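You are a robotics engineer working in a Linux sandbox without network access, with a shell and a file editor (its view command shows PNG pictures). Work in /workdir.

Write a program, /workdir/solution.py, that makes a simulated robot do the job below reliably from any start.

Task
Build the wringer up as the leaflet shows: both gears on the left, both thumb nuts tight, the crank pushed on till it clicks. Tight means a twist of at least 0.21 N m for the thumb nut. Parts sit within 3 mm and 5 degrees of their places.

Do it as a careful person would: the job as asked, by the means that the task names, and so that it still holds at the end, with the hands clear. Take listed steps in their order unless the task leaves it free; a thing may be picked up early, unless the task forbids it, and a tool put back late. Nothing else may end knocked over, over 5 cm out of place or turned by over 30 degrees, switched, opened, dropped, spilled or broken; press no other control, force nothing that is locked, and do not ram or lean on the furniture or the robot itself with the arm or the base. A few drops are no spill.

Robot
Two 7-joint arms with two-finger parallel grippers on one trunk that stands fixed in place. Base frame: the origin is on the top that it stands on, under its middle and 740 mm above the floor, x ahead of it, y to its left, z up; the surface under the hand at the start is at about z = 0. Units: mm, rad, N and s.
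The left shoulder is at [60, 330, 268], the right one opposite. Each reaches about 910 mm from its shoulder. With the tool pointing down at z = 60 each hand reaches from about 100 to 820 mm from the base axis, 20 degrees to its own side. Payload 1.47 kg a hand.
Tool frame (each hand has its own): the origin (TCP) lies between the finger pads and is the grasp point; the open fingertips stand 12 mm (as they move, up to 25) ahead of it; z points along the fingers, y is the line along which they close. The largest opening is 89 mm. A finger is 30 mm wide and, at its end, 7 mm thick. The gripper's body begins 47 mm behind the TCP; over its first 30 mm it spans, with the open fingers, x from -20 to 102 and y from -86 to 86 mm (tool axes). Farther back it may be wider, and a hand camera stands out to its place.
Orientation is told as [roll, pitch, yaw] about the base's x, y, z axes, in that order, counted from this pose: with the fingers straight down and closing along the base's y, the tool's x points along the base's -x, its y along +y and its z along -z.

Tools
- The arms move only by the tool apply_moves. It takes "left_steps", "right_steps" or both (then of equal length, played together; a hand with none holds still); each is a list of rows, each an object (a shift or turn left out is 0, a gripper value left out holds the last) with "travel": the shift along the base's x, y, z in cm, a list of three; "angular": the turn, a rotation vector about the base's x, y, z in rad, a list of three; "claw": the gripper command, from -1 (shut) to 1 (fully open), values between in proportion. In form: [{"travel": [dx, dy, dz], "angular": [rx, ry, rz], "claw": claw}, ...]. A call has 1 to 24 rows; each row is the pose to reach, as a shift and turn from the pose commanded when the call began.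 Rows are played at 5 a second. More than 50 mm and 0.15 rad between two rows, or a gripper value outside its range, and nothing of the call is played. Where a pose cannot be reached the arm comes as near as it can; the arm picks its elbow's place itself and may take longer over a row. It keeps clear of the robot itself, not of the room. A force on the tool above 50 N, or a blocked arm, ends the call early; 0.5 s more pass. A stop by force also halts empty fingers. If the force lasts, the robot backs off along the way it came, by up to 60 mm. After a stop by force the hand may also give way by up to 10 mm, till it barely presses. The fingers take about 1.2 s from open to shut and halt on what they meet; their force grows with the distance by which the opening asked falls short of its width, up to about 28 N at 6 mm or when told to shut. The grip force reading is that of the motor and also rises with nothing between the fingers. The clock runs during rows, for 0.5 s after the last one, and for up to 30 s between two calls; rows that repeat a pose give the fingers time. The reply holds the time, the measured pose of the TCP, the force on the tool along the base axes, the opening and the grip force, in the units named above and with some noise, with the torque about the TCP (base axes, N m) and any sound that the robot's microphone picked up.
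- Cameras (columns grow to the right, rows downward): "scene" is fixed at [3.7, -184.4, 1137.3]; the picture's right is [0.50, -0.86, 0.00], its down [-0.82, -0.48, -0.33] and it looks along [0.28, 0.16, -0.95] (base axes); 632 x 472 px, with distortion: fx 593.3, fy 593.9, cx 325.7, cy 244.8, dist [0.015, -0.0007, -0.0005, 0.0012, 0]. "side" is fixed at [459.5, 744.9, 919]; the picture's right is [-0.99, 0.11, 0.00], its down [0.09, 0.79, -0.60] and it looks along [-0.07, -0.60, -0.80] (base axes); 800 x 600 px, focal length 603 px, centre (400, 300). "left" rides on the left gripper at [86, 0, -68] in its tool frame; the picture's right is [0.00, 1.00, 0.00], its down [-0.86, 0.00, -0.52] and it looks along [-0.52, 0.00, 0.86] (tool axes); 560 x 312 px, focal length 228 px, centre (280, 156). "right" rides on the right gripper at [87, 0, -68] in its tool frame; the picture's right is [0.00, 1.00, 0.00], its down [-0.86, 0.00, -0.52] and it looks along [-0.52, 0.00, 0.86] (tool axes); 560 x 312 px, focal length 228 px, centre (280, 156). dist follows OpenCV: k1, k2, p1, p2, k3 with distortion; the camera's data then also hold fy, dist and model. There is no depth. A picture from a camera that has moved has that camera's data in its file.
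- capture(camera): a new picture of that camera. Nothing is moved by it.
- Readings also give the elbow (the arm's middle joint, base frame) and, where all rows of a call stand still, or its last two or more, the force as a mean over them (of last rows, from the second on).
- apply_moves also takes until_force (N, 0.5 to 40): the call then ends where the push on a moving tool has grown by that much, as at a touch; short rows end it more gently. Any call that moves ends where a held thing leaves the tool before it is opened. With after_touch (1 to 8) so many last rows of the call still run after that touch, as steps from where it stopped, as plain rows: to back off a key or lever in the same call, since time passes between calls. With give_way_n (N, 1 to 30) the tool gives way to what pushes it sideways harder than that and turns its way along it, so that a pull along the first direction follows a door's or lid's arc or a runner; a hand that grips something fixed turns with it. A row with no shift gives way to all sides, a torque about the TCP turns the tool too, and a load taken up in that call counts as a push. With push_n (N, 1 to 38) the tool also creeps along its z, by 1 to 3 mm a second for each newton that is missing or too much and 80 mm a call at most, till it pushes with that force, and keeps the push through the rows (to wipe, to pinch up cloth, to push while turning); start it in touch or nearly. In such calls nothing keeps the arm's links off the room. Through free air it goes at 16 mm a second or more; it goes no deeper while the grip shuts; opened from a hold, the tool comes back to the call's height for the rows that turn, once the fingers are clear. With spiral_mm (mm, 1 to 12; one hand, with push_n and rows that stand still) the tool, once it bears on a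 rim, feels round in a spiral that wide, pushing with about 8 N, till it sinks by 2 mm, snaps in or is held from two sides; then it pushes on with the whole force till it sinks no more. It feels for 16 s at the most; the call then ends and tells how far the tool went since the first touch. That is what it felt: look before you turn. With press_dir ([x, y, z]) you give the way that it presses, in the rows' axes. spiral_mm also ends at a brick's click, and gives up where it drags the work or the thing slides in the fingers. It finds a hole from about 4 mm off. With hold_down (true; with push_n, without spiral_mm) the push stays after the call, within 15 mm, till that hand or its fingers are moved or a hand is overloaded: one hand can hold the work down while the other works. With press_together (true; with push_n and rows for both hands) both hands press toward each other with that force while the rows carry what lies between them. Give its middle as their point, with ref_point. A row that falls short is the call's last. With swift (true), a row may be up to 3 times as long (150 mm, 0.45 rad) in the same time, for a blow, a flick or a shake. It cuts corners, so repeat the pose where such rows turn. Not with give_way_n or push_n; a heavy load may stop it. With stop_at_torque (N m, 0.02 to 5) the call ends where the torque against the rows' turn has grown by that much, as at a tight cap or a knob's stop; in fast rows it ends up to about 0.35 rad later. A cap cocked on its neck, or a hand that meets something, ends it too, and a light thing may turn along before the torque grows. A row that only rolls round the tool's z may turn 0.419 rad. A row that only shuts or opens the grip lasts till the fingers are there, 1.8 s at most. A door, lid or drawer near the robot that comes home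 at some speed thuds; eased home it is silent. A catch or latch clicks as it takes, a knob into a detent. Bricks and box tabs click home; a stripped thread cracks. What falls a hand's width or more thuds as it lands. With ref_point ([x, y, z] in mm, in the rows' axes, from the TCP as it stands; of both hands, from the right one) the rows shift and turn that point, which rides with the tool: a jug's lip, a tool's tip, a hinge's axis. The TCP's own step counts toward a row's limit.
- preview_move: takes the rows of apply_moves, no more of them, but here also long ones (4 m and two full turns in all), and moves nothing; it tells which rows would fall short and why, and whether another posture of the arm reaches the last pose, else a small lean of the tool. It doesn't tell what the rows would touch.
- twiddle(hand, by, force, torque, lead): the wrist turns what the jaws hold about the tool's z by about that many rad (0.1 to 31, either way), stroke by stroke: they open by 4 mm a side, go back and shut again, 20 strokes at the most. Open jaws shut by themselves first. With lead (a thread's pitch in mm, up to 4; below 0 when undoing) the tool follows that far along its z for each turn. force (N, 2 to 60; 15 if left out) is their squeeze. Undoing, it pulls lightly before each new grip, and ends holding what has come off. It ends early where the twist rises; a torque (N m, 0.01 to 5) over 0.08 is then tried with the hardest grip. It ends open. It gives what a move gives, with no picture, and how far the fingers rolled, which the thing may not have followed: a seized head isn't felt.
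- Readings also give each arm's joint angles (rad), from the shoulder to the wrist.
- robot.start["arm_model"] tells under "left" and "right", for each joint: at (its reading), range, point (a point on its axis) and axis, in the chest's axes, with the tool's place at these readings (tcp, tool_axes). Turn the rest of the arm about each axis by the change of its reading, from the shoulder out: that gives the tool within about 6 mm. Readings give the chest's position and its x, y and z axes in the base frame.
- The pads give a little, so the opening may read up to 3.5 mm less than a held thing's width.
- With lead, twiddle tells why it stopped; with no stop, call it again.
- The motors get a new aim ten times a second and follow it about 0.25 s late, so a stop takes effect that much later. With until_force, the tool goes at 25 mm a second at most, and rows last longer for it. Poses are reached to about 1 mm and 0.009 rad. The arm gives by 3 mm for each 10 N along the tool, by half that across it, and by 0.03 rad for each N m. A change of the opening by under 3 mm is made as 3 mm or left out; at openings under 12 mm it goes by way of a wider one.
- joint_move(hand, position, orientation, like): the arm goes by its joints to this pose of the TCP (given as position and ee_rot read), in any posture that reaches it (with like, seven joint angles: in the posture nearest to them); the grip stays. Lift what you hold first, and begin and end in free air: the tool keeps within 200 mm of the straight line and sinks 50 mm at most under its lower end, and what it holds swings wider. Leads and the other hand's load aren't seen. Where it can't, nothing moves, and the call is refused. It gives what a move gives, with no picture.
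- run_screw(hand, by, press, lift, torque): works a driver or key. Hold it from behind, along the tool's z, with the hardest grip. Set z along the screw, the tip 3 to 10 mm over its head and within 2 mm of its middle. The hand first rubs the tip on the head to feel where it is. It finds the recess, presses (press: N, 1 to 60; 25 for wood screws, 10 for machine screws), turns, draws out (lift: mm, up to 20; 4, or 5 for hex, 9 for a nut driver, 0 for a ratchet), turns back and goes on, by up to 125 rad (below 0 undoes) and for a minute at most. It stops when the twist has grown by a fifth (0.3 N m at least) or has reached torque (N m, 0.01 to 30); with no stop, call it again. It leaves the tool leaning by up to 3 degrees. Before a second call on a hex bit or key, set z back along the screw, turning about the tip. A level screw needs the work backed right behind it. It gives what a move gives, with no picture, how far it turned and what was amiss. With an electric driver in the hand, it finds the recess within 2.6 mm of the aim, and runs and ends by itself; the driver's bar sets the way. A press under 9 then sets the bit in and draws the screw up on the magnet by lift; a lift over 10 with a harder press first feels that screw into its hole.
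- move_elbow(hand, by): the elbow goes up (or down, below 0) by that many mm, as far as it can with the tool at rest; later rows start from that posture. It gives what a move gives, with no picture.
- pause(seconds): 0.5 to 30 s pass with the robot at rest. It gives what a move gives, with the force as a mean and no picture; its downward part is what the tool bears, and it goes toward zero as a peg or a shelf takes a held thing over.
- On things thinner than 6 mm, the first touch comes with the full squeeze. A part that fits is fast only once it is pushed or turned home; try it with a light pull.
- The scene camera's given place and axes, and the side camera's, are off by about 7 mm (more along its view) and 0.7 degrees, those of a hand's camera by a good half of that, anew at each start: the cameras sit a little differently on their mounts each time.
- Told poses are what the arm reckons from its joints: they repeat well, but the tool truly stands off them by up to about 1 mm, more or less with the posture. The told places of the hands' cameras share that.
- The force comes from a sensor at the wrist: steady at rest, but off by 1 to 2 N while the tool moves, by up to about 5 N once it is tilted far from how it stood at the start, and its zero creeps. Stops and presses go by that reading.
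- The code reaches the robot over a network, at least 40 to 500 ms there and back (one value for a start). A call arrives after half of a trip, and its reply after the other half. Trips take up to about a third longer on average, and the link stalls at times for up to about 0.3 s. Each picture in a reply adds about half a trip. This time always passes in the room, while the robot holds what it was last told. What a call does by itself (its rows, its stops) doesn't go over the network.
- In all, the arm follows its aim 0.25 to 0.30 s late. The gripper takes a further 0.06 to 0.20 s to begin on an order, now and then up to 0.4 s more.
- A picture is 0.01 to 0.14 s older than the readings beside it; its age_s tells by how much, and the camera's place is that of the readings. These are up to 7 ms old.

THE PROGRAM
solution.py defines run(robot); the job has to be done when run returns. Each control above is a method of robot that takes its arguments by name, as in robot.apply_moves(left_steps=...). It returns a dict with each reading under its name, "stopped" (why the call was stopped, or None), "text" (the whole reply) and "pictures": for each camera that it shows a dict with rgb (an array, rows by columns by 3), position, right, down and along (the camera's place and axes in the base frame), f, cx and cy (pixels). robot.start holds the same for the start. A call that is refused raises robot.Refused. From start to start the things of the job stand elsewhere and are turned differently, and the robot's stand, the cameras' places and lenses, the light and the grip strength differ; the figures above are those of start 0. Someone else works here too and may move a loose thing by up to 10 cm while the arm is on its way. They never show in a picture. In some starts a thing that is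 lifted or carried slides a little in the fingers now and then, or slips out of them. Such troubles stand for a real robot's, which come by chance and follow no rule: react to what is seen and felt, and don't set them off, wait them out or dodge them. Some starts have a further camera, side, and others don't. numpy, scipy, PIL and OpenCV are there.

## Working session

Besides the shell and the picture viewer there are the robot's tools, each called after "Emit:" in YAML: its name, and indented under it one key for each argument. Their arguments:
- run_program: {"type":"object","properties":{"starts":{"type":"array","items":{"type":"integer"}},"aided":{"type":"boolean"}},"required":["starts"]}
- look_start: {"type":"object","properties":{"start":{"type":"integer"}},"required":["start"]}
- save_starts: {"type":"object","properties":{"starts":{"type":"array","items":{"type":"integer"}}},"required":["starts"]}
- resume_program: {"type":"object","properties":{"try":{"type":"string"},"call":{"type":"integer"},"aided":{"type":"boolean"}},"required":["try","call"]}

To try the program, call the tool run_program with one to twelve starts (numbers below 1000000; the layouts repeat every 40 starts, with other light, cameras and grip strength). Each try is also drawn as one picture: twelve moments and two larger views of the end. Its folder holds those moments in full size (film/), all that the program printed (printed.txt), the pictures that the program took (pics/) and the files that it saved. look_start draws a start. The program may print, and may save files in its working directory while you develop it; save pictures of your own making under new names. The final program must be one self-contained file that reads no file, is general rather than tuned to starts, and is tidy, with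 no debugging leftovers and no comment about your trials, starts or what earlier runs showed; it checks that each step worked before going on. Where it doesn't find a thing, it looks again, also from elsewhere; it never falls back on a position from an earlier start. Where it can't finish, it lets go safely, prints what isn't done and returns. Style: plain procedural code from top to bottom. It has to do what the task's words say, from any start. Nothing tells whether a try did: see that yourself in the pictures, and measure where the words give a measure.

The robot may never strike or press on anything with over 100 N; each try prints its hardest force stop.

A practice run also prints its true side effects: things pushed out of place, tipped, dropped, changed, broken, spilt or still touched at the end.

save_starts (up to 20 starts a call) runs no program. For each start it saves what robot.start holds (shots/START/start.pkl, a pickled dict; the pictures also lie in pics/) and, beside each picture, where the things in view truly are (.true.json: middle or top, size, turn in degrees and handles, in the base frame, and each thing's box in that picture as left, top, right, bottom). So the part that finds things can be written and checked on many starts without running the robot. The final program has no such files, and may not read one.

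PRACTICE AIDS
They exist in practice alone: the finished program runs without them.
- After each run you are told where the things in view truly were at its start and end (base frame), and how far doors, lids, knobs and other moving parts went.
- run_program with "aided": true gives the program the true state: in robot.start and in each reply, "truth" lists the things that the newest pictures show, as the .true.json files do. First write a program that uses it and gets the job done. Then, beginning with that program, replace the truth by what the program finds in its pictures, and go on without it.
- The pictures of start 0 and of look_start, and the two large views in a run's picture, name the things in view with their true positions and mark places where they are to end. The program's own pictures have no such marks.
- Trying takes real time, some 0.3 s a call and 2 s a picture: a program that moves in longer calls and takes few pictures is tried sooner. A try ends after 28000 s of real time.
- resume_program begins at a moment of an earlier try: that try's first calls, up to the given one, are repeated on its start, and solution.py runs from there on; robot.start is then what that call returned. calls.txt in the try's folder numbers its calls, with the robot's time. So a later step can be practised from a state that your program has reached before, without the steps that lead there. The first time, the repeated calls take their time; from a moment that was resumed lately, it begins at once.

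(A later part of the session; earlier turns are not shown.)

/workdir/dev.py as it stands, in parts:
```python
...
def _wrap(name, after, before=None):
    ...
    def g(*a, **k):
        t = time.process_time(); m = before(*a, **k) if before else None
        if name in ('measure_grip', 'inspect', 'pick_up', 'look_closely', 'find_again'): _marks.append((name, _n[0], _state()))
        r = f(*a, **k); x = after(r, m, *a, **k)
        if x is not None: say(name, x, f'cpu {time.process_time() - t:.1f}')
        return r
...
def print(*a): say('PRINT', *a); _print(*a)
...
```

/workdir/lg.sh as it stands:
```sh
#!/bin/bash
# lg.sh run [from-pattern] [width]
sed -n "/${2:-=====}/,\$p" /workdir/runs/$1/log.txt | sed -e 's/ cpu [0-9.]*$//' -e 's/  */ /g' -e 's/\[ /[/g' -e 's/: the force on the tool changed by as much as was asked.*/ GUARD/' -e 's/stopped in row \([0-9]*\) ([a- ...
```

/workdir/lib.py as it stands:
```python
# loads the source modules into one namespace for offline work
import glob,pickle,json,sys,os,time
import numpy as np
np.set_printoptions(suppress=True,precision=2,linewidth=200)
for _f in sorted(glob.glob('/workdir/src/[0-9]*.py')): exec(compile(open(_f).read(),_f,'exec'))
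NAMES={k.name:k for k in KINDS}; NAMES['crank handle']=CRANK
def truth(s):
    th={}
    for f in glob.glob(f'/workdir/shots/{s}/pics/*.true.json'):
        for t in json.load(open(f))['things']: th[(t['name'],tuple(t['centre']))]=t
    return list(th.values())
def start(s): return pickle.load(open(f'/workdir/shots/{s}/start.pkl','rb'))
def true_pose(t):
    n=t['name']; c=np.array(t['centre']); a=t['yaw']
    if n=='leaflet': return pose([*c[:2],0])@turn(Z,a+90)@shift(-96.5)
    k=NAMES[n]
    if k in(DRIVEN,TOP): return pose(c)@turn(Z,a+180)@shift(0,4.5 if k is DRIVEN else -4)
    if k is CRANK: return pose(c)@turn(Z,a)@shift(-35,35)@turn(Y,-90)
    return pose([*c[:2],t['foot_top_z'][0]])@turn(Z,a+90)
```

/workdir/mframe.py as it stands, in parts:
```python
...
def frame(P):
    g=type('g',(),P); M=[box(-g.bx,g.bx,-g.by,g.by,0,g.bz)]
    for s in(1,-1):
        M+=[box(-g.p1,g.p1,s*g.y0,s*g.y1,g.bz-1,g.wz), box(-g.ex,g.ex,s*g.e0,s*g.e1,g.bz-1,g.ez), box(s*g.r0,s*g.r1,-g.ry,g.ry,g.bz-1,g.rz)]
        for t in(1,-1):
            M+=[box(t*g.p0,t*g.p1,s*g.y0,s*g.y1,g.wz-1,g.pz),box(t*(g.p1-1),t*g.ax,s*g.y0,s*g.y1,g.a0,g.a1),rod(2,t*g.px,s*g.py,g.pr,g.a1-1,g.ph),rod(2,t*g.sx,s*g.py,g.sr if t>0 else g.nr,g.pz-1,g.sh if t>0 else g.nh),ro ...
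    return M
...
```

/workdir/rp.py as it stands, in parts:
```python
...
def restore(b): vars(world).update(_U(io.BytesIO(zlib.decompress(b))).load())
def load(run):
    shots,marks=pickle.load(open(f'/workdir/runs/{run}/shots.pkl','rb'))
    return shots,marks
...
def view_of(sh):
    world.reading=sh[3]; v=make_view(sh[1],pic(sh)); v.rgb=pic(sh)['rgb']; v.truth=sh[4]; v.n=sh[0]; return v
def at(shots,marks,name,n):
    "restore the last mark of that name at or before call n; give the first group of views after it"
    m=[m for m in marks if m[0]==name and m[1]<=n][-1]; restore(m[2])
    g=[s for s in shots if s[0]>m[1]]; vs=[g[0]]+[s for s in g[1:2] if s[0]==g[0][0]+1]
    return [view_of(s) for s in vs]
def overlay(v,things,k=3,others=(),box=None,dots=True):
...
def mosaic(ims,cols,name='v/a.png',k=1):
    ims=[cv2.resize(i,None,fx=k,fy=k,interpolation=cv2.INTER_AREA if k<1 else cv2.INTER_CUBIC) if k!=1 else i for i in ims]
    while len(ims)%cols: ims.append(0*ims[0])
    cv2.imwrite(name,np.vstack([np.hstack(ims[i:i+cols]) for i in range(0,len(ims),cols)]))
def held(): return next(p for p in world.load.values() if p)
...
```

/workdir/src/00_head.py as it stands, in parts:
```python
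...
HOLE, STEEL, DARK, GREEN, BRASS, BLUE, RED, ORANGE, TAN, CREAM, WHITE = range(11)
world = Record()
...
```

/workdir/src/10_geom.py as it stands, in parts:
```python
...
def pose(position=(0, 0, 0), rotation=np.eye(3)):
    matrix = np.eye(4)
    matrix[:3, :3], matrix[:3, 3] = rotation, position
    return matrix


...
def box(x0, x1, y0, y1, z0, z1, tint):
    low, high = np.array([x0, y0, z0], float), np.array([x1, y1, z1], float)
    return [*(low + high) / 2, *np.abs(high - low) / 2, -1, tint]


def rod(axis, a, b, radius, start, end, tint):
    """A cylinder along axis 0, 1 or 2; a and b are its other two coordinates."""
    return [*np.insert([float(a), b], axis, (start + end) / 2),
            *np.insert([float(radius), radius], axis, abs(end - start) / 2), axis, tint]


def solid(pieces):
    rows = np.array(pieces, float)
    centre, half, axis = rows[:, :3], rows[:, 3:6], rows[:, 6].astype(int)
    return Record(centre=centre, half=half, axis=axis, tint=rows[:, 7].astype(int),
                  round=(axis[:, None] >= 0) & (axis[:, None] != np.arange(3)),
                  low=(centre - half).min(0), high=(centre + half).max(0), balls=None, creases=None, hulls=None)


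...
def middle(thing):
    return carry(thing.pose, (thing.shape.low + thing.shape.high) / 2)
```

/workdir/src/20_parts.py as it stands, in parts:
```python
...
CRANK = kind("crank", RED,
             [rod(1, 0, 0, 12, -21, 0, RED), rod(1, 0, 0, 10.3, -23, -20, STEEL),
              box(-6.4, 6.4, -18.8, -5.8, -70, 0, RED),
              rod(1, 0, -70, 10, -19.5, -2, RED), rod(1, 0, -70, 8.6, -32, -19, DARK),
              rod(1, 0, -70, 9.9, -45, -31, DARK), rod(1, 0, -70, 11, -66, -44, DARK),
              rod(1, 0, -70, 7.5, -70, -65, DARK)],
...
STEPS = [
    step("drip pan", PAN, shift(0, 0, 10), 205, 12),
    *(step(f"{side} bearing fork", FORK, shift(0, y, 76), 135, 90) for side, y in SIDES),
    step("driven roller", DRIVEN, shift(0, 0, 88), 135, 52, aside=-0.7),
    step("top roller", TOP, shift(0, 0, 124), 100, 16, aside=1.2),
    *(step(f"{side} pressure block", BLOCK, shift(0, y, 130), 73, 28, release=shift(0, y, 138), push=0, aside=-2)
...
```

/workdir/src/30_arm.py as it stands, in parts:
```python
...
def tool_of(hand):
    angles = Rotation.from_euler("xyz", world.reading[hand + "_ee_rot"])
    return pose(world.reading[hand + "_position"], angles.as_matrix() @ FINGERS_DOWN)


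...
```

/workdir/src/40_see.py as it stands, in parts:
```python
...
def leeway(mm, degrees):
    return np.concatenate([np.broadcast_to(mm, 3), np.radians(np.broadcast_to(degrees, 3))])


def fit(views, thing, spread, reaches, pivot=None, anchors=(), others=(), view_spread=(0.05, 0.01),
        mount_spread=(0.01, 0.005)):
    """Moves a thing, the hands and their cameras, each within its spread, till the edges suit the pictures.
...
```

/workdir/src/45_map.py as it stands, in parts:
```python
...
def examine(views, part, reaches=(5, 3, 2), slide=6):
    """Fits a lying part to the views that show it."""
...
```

View /workdir/runs/018_start41/film.png

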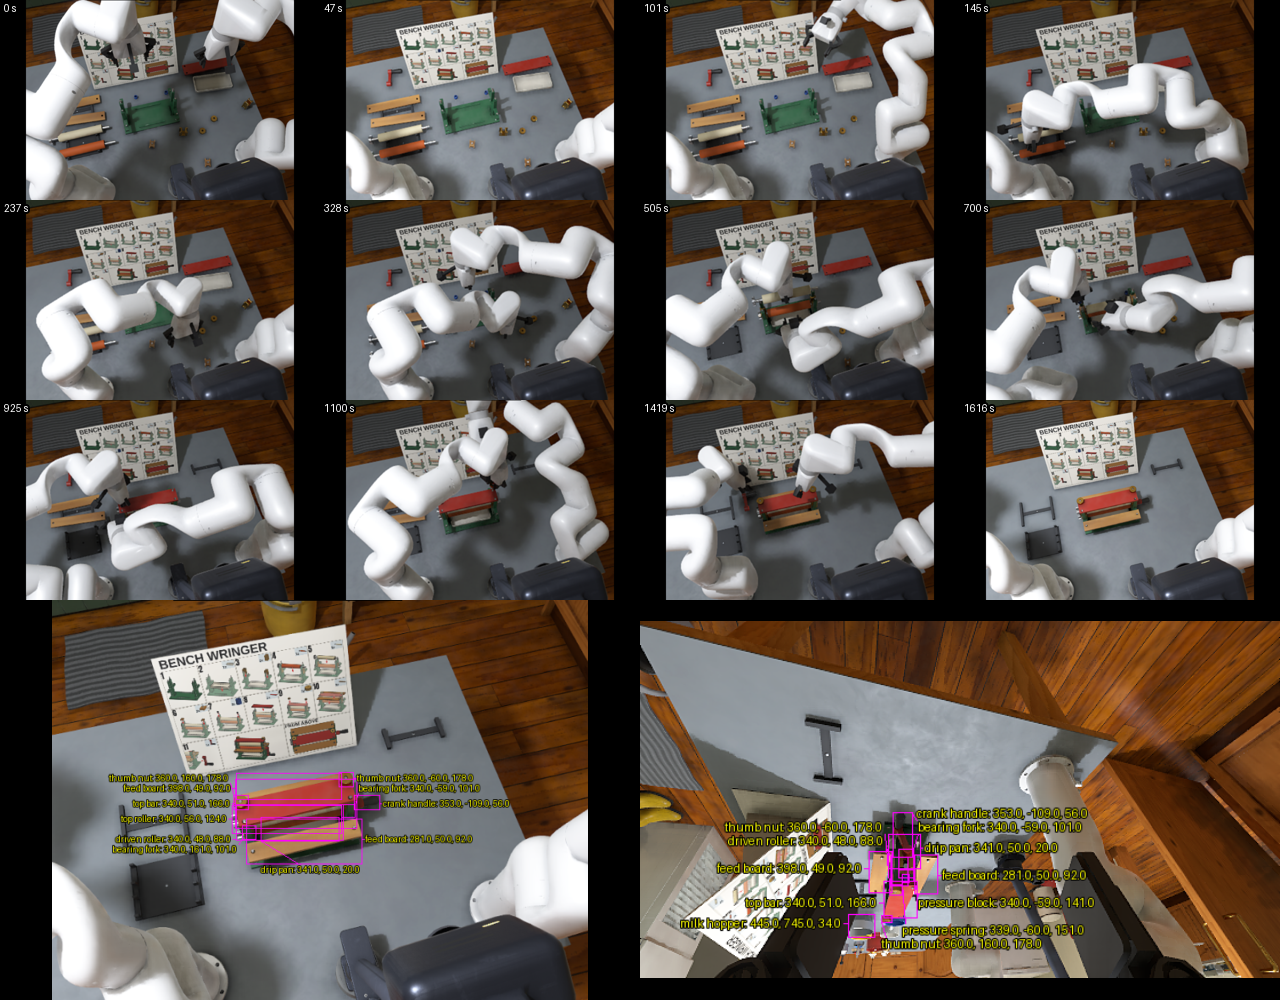

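View /workdir/runs/018_start42/film.png

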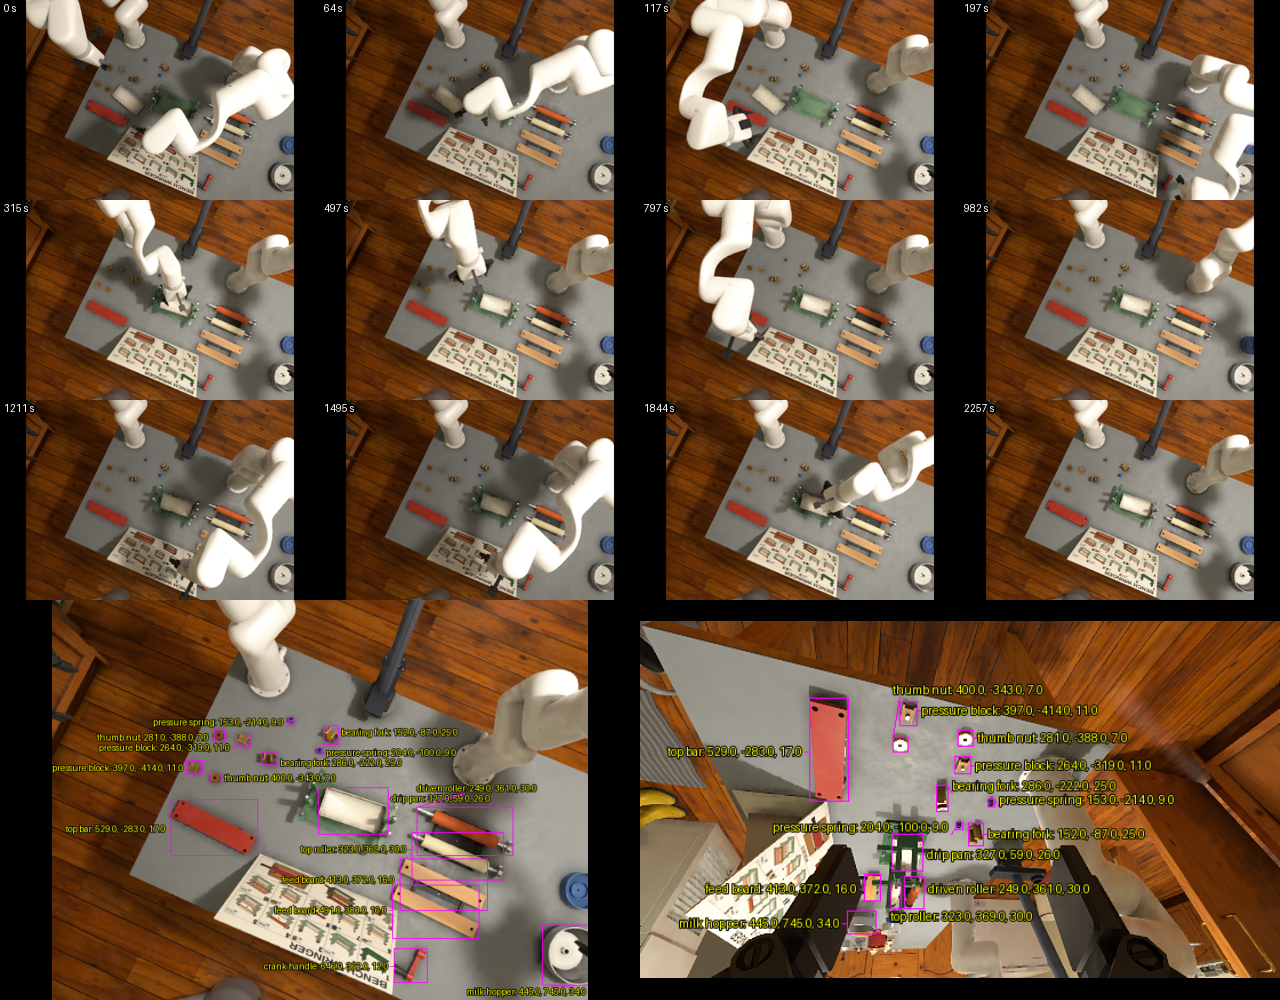

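```bash
cd /workdir && cat rp.py && python3 - <<'E'
from rp import *
shots,marks=load('018_start41')
print([(s[0],s[1]) for s in shots if s[0]>730])
E
for s in 44 47 48 49; do ./lg.sh 018_start$s "===== crank" 200 | grep -v 'from \[\|preview\|REFUSED' | tail -12; done
```

```text
# offline replay of a dev run
from lib import *
import zlib,io,__main__
class _U(pickle.Unpickler):
    def persistent_load(s, p): k = (KINDS + [FRAME])[p[1]]; return k if p[0] == 'k' else k.shape
def rv(m): return np.r_[m[:3, 3], np.degrees(Rotation.from_matrix(m[:3, :3]).as_rotvec())]
def restore(b): vars(world).update(_U(io.BytesIO(zlib.decompress(b))).load())
def load(run):
    shots,marks=pickle.load(open(f'/workdir/runs/{run}/shots.pkl','rb'))
    return shots,marks
def pic(sh): return {**sh[2],'rgb':cv2.imdecode(sh[2]['rgb'],1)}
def view_of(sh):
    world.reading=sh[3]; v=make_view(sh[1],pic(sh)); v.rgb=pic(sh)['rgb']; v.truth=sh[4]; v.n=sh[0]; return v
def at(shots,marks,name,n):
    "restore the last mark of that name at or before call n; give the first group of views after it"
    m=[m for m in marks if m[0]==name and m[1]<=n][-1]; restore(m[2])
    g=[s for s in shots if s[0]>m[1]]; vs=[g[0]]+[s for s in g[1:2] if s[0]==g[0][0]+1]
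    return [view_of(s) for s in vs]
def overlay(v,things,k=3,others=(),box=None,dots=True):
    im=cv2.resize(v.rgb[...,::-1],None,fx=k,fy=k,interpolation=cv2.INTER_CUBIC); allp=[]
    for i,t in enumerate(things):
        e=visible_edges(v,t,[o for o in (*things,*others) if o is not t])
        if i==0: allp=e.pixels
        if dots:
          for p,c in zip(e.pixels,e.contour):
            cv2.circle(im,tuple(np.round((p+.5)*k*4-2).astype(int)),4,[(255,0,255) if c else (255,255,0),(0,255,255)][min(i,1)],-1,shift=2)
    if box and len(allp):
        c=(allp.min(0)+allp.max(0))/2*k; x0=int(np.clip(c[0]-box[0]/2,0,im.shape[1]-box[0])); y0=int(np.clip(c[1]-box[1]/2,0,im.shape[0]-box[1])); im=im[y0:y0+box[1],x0:x0+box[0]]
    elif box: im=cv2.resize(im,box)
    return im
def mosaic(ims,cols,name='v/a.png',k=1):
    ims=[cv2.resize(i,None,fx=k,fy=k,interpolation=cv2.INTER_AREA if k<1 else cv2.INTER_CUBIC) if k!=1 else i for i in ims]
    while len(ims)%cols: ims.append(0*ims[0])
    cv2.imwrite(name,np.vstack([np.hstack(ims[i:i+cols]) for i in range(0,len(ims),cols)]))
def held(): return next(p for p in world.load.values() if p)
def tr(v,name): return [(t['centre'],t['yaw'],t.get('tilt')) for t in v.truth or [] if t['name']==name]
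[(731, 'right'), (749, 'left'), (750, 'right'), (753, 'left'), (754, 'right'), (758, 'left'), (759, 'right'), (762, 'left'), (763, 'right'), (768, 'left'), (769, 'right'), (773, 'left'), (774, 'right'), (776, 'left'), (777, 'right'), (782, 'left'), (783, 'right'), (790, 'left'), (792, 'left'), (793, 'right'), (799, 'right'), (801, 'left'), (802, 'right')]
[756 1589] mg 2 sup 0.55 change [0.1 0.2 0.1 -0.1 0. -0.1] at [-0.5 -150.2 88.5 0.1 0.2 -0.2] 
[759 1592] am right [341.7, -418.1, 89.9] [0.6, -1.3, 0.1] 23.5 | row 4 GUARD
[763 1596] mg 2 sup 0.58 change [-0.1 0.2 -0.1 0.2 -0.1 0.1] at [0.3 -149.7 88.8 0.1 -0.1 0.2] 
[766 1600] insert at [0.3 -131.1 87.1 0.1 0.3 -0.1] F [1.0, -0.9, 0.2]
[767 1600] am right [342.4, -400.3, 87.9] [-3.7, -26.9, -3.5] 23.5 | heard: snap
[771 1606] TILTS before []
[788 1618] TILTS after []
[788 1618] try_crank ok
[794 1624] inspect [1.1 -0.7 0.1 -0.4 2.8 -2.2] sup 0.62 
[805 1643] TILTS end left []
[814 1656] TILTS end right []
[815 1659] END real 1607
[733 1794] post_watcher ['left', 'right'] cam [237. -385. 249.]
[736 1795] mg 2 sup 0.78 change [-0.3 -1.5 -0. 1.2 0. -0.1] at [-0. -195.4 87.8 1.2 -0.1 0.1] 
[741 1802] mg 2 sup 0.72 change [0.4 -0. 0.8 0.6 -0.1 -0.1] at [-0.2 -149.9 88.8 0.8 -0.2 -0.1] 
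[743 1807] insert at [-0. -130.9 87.7 -0.2 0.1 -0. ] F [-0.7, -1.5, -1.9]
[744 1807] am right [290.8, -150.5, 98.0] [1.0, -2.7, -1.1] 23.7 | heard: snap / row 17 GUARD
[747 1812] TILTS before []
[763 1829] TILTS after []
[763 1829] try_crank ok
[769 1836] inspect [0.4 0.6 -0.1 -0.5 -1.2 -2.2] sup 0.68 
[782 1863] TILTS end left []
[794 1890] TILTS end right []
[796 1899] END real 1735
[732 1511] mg 2 sup 0.58 change [0.3 -0.4 0.4 -0. 0.1 0.2] at [-0.3 -150.4 88.2 -0.2 -0.1 0.3] 
[734 1513] am right [339.6, -421.1, 99.9] [-0.7, 0.1, -1.5] 23.5 | row 4 GUARD
[738 1517] mg 2 sup 0.56 change [-0. -0.1 -0.2 -0.6 -0.6 -0.3] at [0.1 -149.8 87.6 -0.5 -0.8 -0.4] 
[740 1520] insert at [-0.2 -131.2 87.5 0. 0.1 0. ] F [0.2, 0.8, -2.0]
[741 1520] am right [341.1, -404.2, 99.8] [-1.8, -22.6, -5.2] 23.5 | heard: snap
[745 1526] TILTS before []
[753 1533] TILTS after []
[753 1533] try_crank ok
[759 1539] inspect [0.2 2. -0. -0.3 1.7 2.5] sup 0.62 
[770 1559] TILTS end left []
[779 1573] TILTS end right []
[780 1576] END real 1471
[786 2041] post_watcher ['left', 'right'] cam [93. -387. 129.]
[789 2042] mg 2 sup 0.70 change [-0.6 -1.3 0.8 1.4 0.8 0.9] at [-0.6 -195.5 88.6 1.3 1. 0.7] 
[794 2050] mg 2 sup 0.59 change [0.1 0. -0.3 0.4 0.1 -0.7] at [-0.3 -149.4 88. 0.4 0.2 -0.4] 
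[796 2055] insert at [0.1 -131.2 88. -0.1 -0.4 0.1] F [1.2, -1.6, -5.7]
[797 2055] am right [291.2, -49.1, 92.9] [-2.4, -28.9, -1.9] 23.6 | heard: snap
[801 2062] TILTS before []
[813 2076] TILTS after []
[813 2076] try_crank ok
[819 2084] inspect [0.3 0.6 -0.2 -0.1 0.5 1.6] sup 0.66 
[830 2108] TILTS end left []
[841 2131] TILTS end right []
[843 2141] END real 2042
```

```bash
cd /workdir && python3 - <<'E'
from rp import *
shots,marks=load('018_start41')
restore([m for m in marks if m[0]=='inspect'][-1][2])
ims=[]
seat=world.frame.pose@STEPS[-1].seat
for s in shots:
    if s[0] in (768,769,776,777,782,783,799,802):
        v=view_of(s); im=overlay(v,[Record(shape=CRANK.shape,pose=seat)],4,[world.frame],box=(480,480)); cv2.putText(im,str(s[0]),(5,20),0,.7,(0,0,255),2); ims.append(im)
mosaic(ims,4)
E
```

```text
(no output)
```

View /workdir/v/a.png

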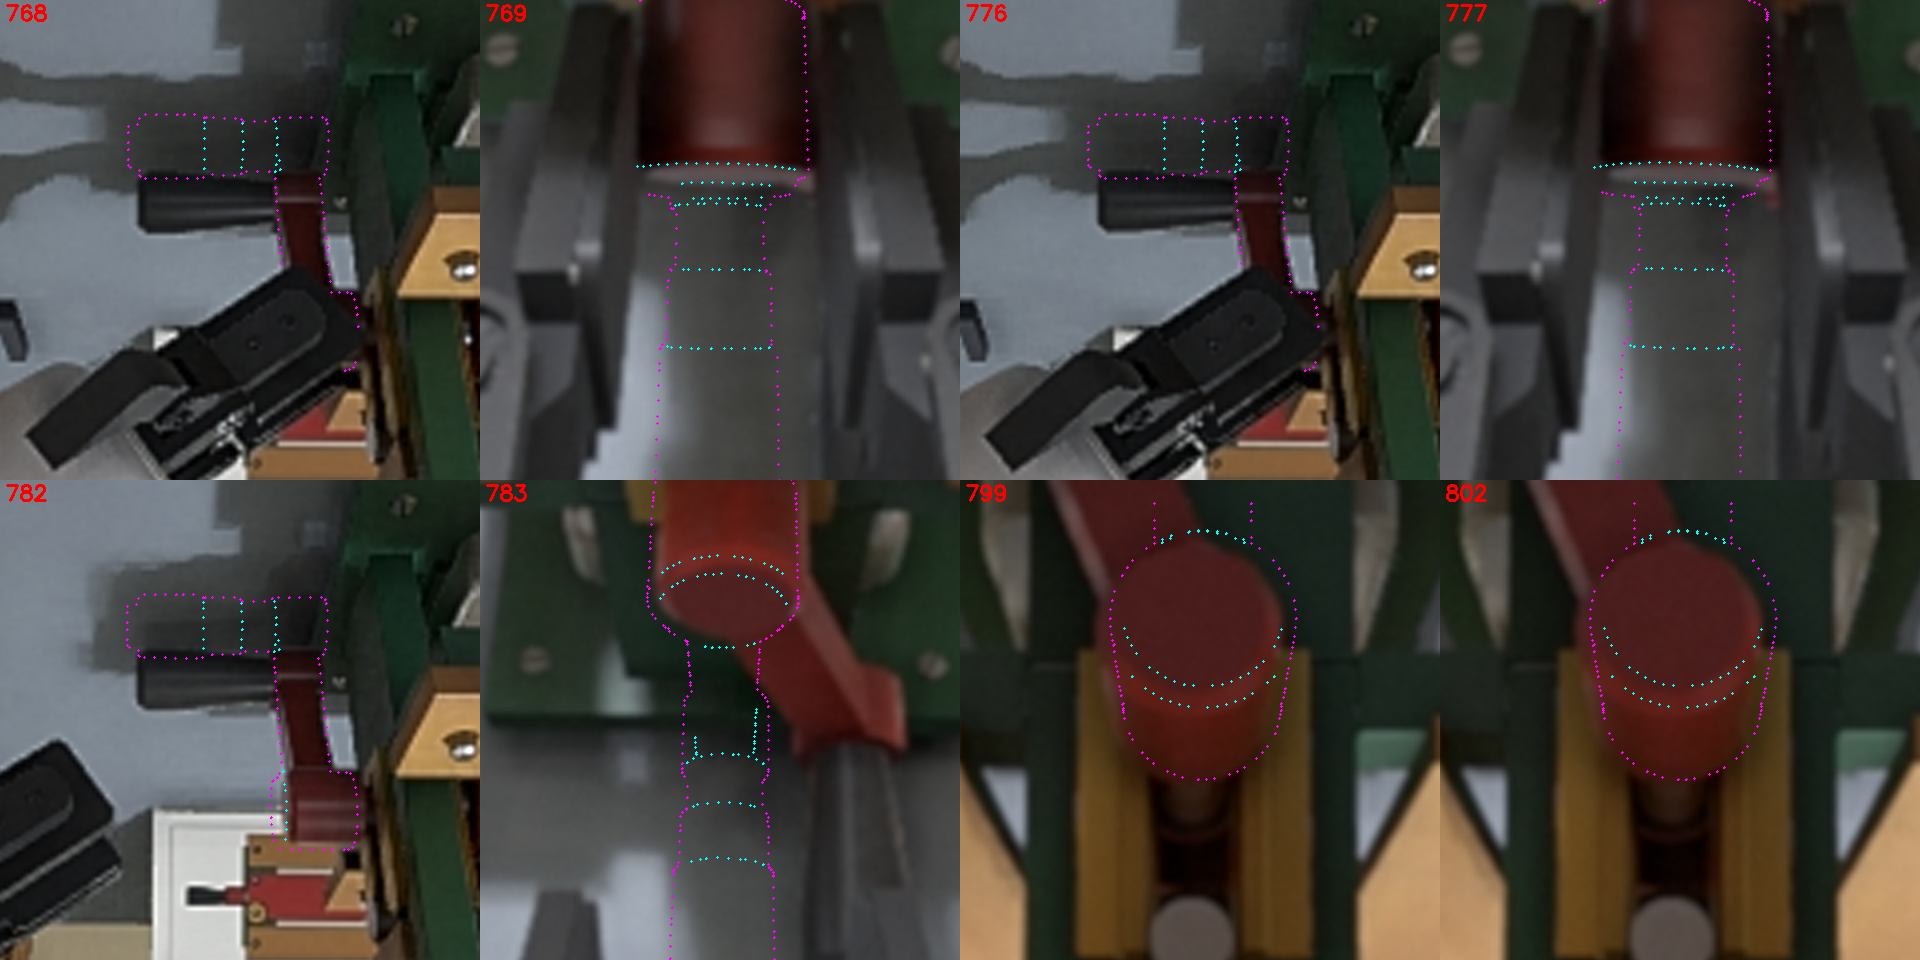

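```bash
cd /workdir && cat lib.py ed.py && python3 - <<'E'
from rp import *
shots,marks=load('018_start41')
ims=[]
for m in [m for m in marks if m[0]=='measure_grip' and m[1]>740][:3]:
    vs=at(shots,marks,'measure_grip',m[1]); p=held(); p.pose=tool_of(p.hand)@p.taken
    for v in vs:
        im=overlay(v,[p],3,[world.frame],box=(480,480)); cv2.putText(im,str(v.n),(5,20),0,.7,(0,0,255),2); ims.append(im)
vs=at(shots,marks,'pick_up',735); p=[p for p in world.parts if p.kind is CRANK][0]
for s in shots:
    if s[0] in (727,731) or 722<s[0]<731:
        v=view_of(s); im=overlay(v,[p],3,[world.frame],box=(480,480)); cv2.putText(im,str(v.n),(5,20),0,.7,(0,0,255),2); ims.append(im)
mosaic(ims,4)
E
```

```text
# loads the source modules into one namespace for offline work
import glob,pickle,json,sys,os,time
import numpy as np
np.set_printoptions(suppress=True,precision=2,linewidth=200)
for _f in sorted(glob.glob('/workdir/src/[0-9]*.py')): exec(compile(open(_f).read(),_f,'exec'))
NAMES={k.name:k for k in KINDS}; NAMES['crank handle']=CRANK
def truth(s):
    th={}
    for f in glob.glob(f'/workdir/shots/{s}/pics/*.true.json'):
        for t in json.load(open(f))['things']: th[(t['name'],tuple(t['centre']))]=t
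    return list(th.values())
def start(s): return pickle.load(open(f'/workdir/shots/{s}/start.pkl','rb'))
def true_pose(t):
    n=t['name']; c=np.array(t['centre']); a=t['yaw']
    if n=='leaflet': return pose([*c[:2],0])@turn(Z,a+90)@shift(-96.5)
    k=NAMES[n]
    if k in(DRIVEN,TOP): return pose(c)@turn(Z,a+180)@shift(0,4.5 if k is DRIVEN else -4)
    if k is CRANK: return pose(c)@turn(Z,a)@shift(-35,35)@turn(Y,-90)
    return pose([*c[:2],t['foot_top_z'][0]])@turn(Z,a+90)
def sub(p,*pairs):
    p=p if '.' in p else next(__import__('glob').iglob(f'/workdir/src/{p}*.py')); s=open(p).read()
    for a,b in zip(pairs[::2],pairs[1::2]):
        assert s.count(a)==1,(p,s.count(a),a[:70]); s=s.replace(a,b)
    open(p,'w').write(s)
def cut(p,start,end,new):
    "replace from the text start up to (not including) the text end"
    p=p if '.' in p else next(__import__('glob').iglob(f'/workdir/src/{p}*.py')); s=open(p).read()
    assert s.count(start)==1,(p,s.count(start),start); i=s.index(start); j=len(s) if end is None else s.index(end,i+1)
    open(p,'w').write(s[:i]+new+s[j:])
```

View /workdir/v/a.png

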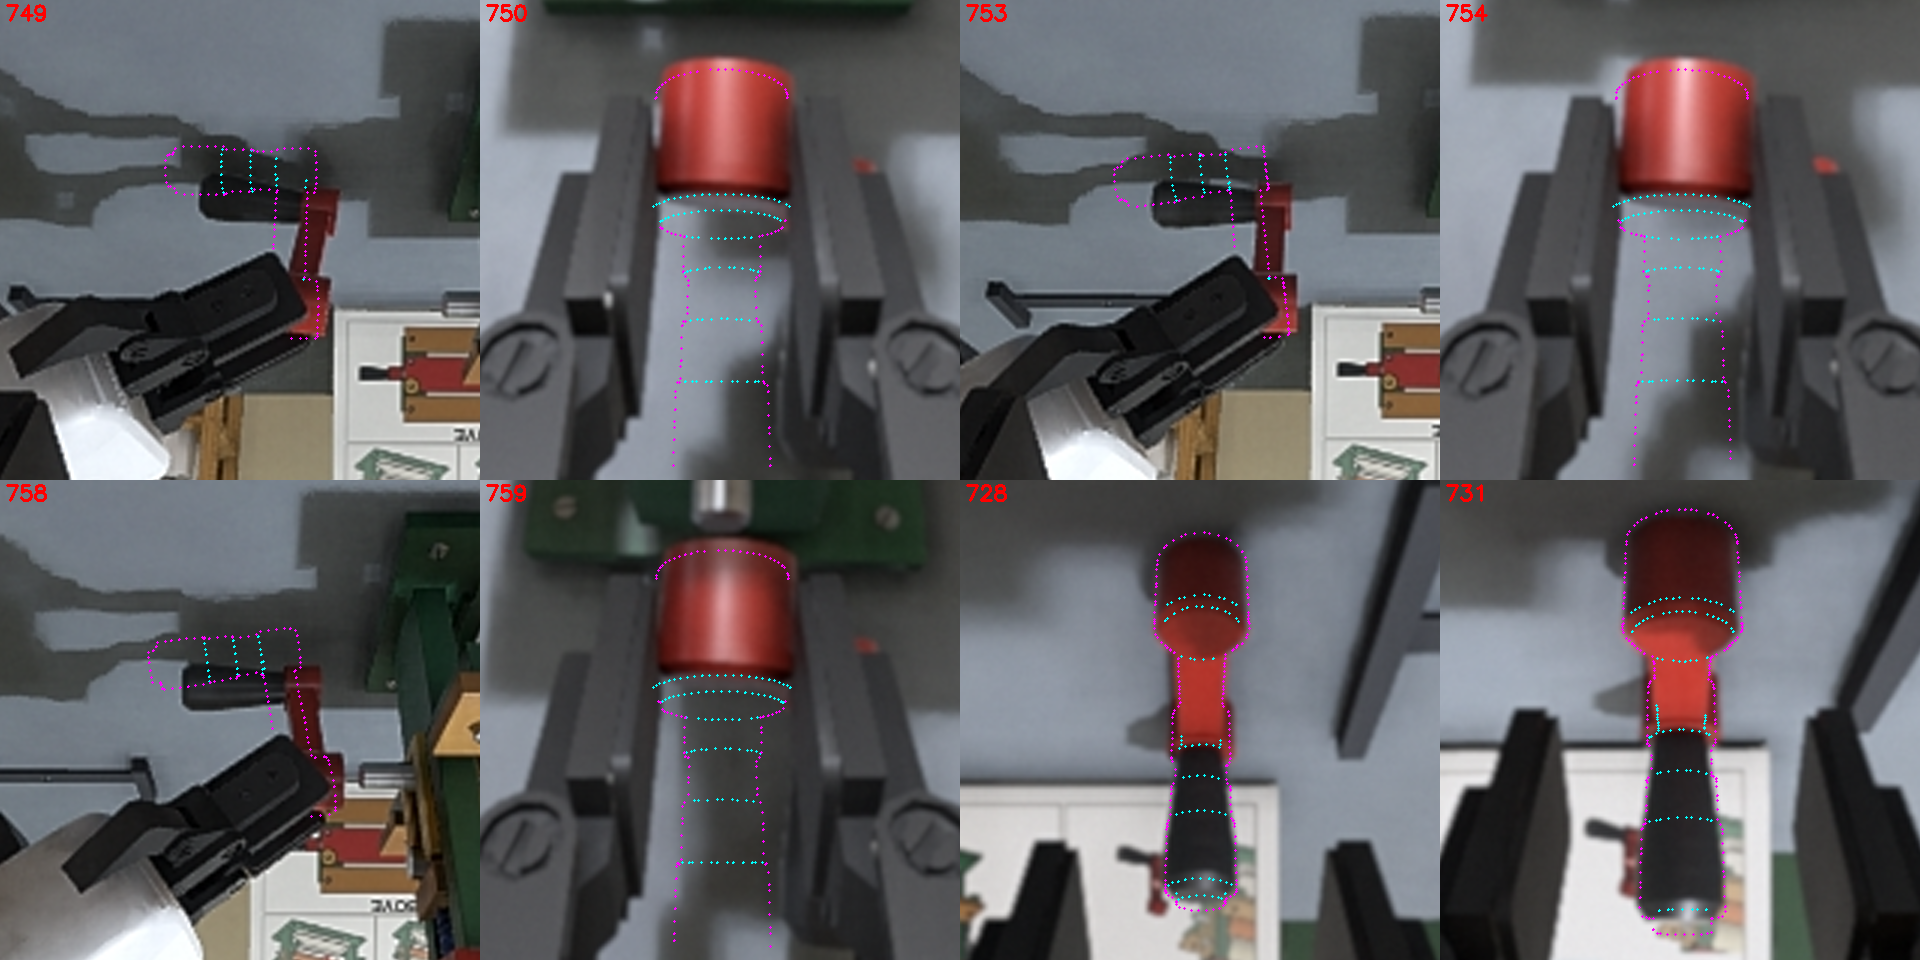

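```bash
cd /workdir && python3 - <<'E'
from rp import *
ims=[]
for run in ('018_start41','018_start48','018_start47'):
    shots,marks=load(run)
    ms=[m for m in marks if m[0]=='pick_up']
    for m in ms[-3:-1] if run!='018_start47' else ms[-2:]:
        restore(m[2]); p=[p for p in world.parts if p.kind is CRANK][0]
        g=[s for s in shots if s[0]>m[1]][:2]
        for s in g:
            v=view_of(s); examine([v],p,(8,5,3,2)); im=overlay(v,[p],3,[world.frame],box=(480,480)); cv2.putText(im,f'{run[-2:]} {v.n} {p.support:.2f}',(5,20),0,.7,(0,0,255),2); ims.append(im)
mosaic(ims,4)
E
```

```text
(no output)
```

View /workdir/v/a.png

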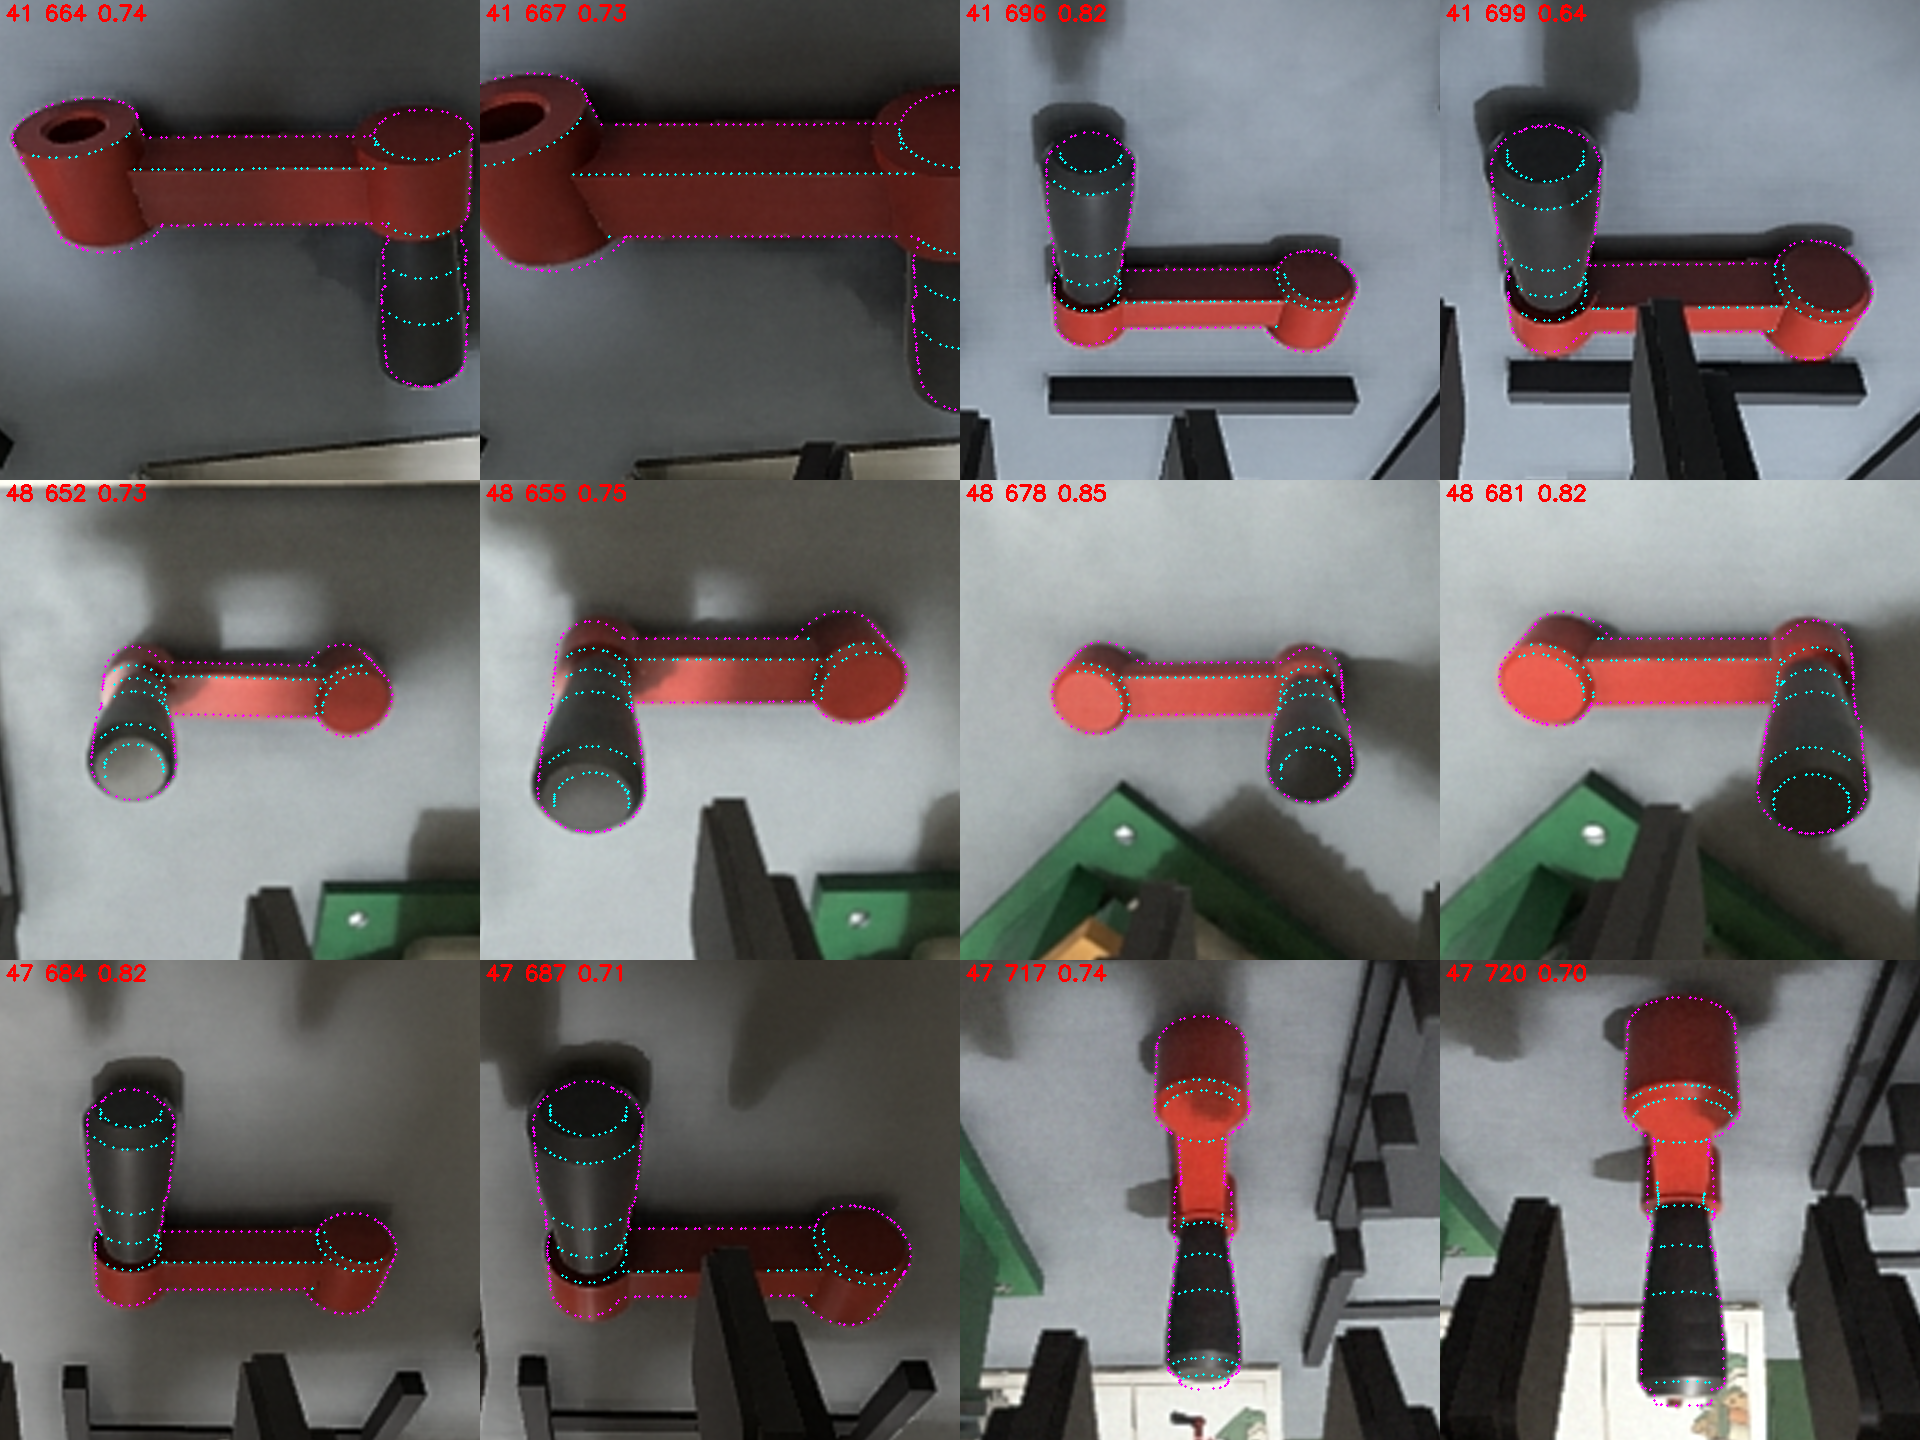

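```bash
cd /workdir && cat > t_crank.py <<'E'
from rp import *
cases=[]
for run in ('018_start41','018_start48','018_start47','018_start44','018_start49'):
    shots,marks=load(run)
    for m in [m for m in marks if m[0]=='pick_up'][-3:]:
        restore(m[2]); p=[p for p in world.parts if p.kind is CRANK][0]
        vs=[view_of(s) for s in shots if s[0]>m[1] and s[0]<m[1]+14][:2]
        examine(vs,p,(8,5,3,2))
        if p.support>0.5 and np.linalg.norm(vs[-1].camera[:3,3]-middle(p))<260: cases.append((vs,p.pose))
print(len(cases))
P=dict(hr=12,hl=21,cr=10.3,cl=23,aw=6.4,a0=18.8,a1=5.8,br=10,b0=19.5,b1=2,r1=8.6,r2=9.9,r3=11,r4=7.5,l3=66,l4=70,L=70)
def model(P,cap=RED):
    g=Record(**P)
    return solid([rod(1,0,0,g.hr,-g.hl,0,RED),rod(1,0,0,g.cr,-g.cl,-g.hl+1,cap),box(-g.aw,g.aw,-g.a0,-g.a1,-g.L,0,RED),rod(1,0,-g.L,g.br,-g.b0,-g.b1,RED),rod(1,0,-g.L,g.r1,-32,-g.b0+.5,DARK),rod(1,0,-g.L,g.r2,-45,-31,DARK),rod(1,0,-g.L,g.r3,-g.l3,-44,DARK),rod(1,0,-g.L,g.r4,-g.l4,-g.l3+1,DARK)])
def score(sh):
    return np.array([fit(vs,Record(shape=sh,pose=p),leeway(1,1),(2,2),view_spread=(.4,.05)).support for vs,p in cases])
print(score(model(P,STEEL)),score(model(P)))
best=score(model(P)).mean()
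for rnd,d in enumerate((1,.5)):
  for k in P:
    for s in (d,-d):
        ok=False
        while True:
            Q={**P,k:P[k]+s}; v=score(model(Q)).mean()
            if v>best+.001: P,best,ok=Q,v,True
            else: break
        if ok: break
  print(best,{k:round(v,1) for k,v in P.items()},flush=True)
print(score(model(P)))
E
time python3 t_crank.py
```

```text
15
[0.75 0.74 0.78 0.74 0.83 0.82 0.73 0.76 0.75 0.65 0.78 0.75 0.71 0.71 0.79] [0.73 0.76 0.81 0.75 0.84 0.85 0.7  0.78 0.77 0.65 0.81 0.74 0.69 0.72 0.78]
0.8498929793897471 {'hr': 12, 'hl': 20, 'cr': 8.3, 'cl': 23, 'aw': 7.4, 'a0': 18.8, 'a1': 5.8, 'br': 11, 'b0': 19.5, 'b1': 2, 'r1': 8.6, 'r2': 9.9, 'r3': 11, 'r4': 7.5, 'l3': 66, 'l4': 70, 'L': 69}
0.8602863689015277 {'hr': 12, 'hl': 20, 'cr': 8.3, 'cl': 23, 'aw': 7.4, 'a0': 18.8, 'a1': 5.8, 'br': 11.5, 'b0': 19.5, 'b1': 2, 'r1': 9.1, 'r2': 9.4, 'r3': 11, 'r4': 8.0, 'l3': 66, 'l4': 69.5, 'L': 69}
[0.94 0.83 0.85 0.78 0.88 0.96 0.88 0.87 0.86 0.79 0.86 0.9  0.86 0.79 0.87]
real	0m38.233s
user	0m37.596s
sys	0m0.334s
```

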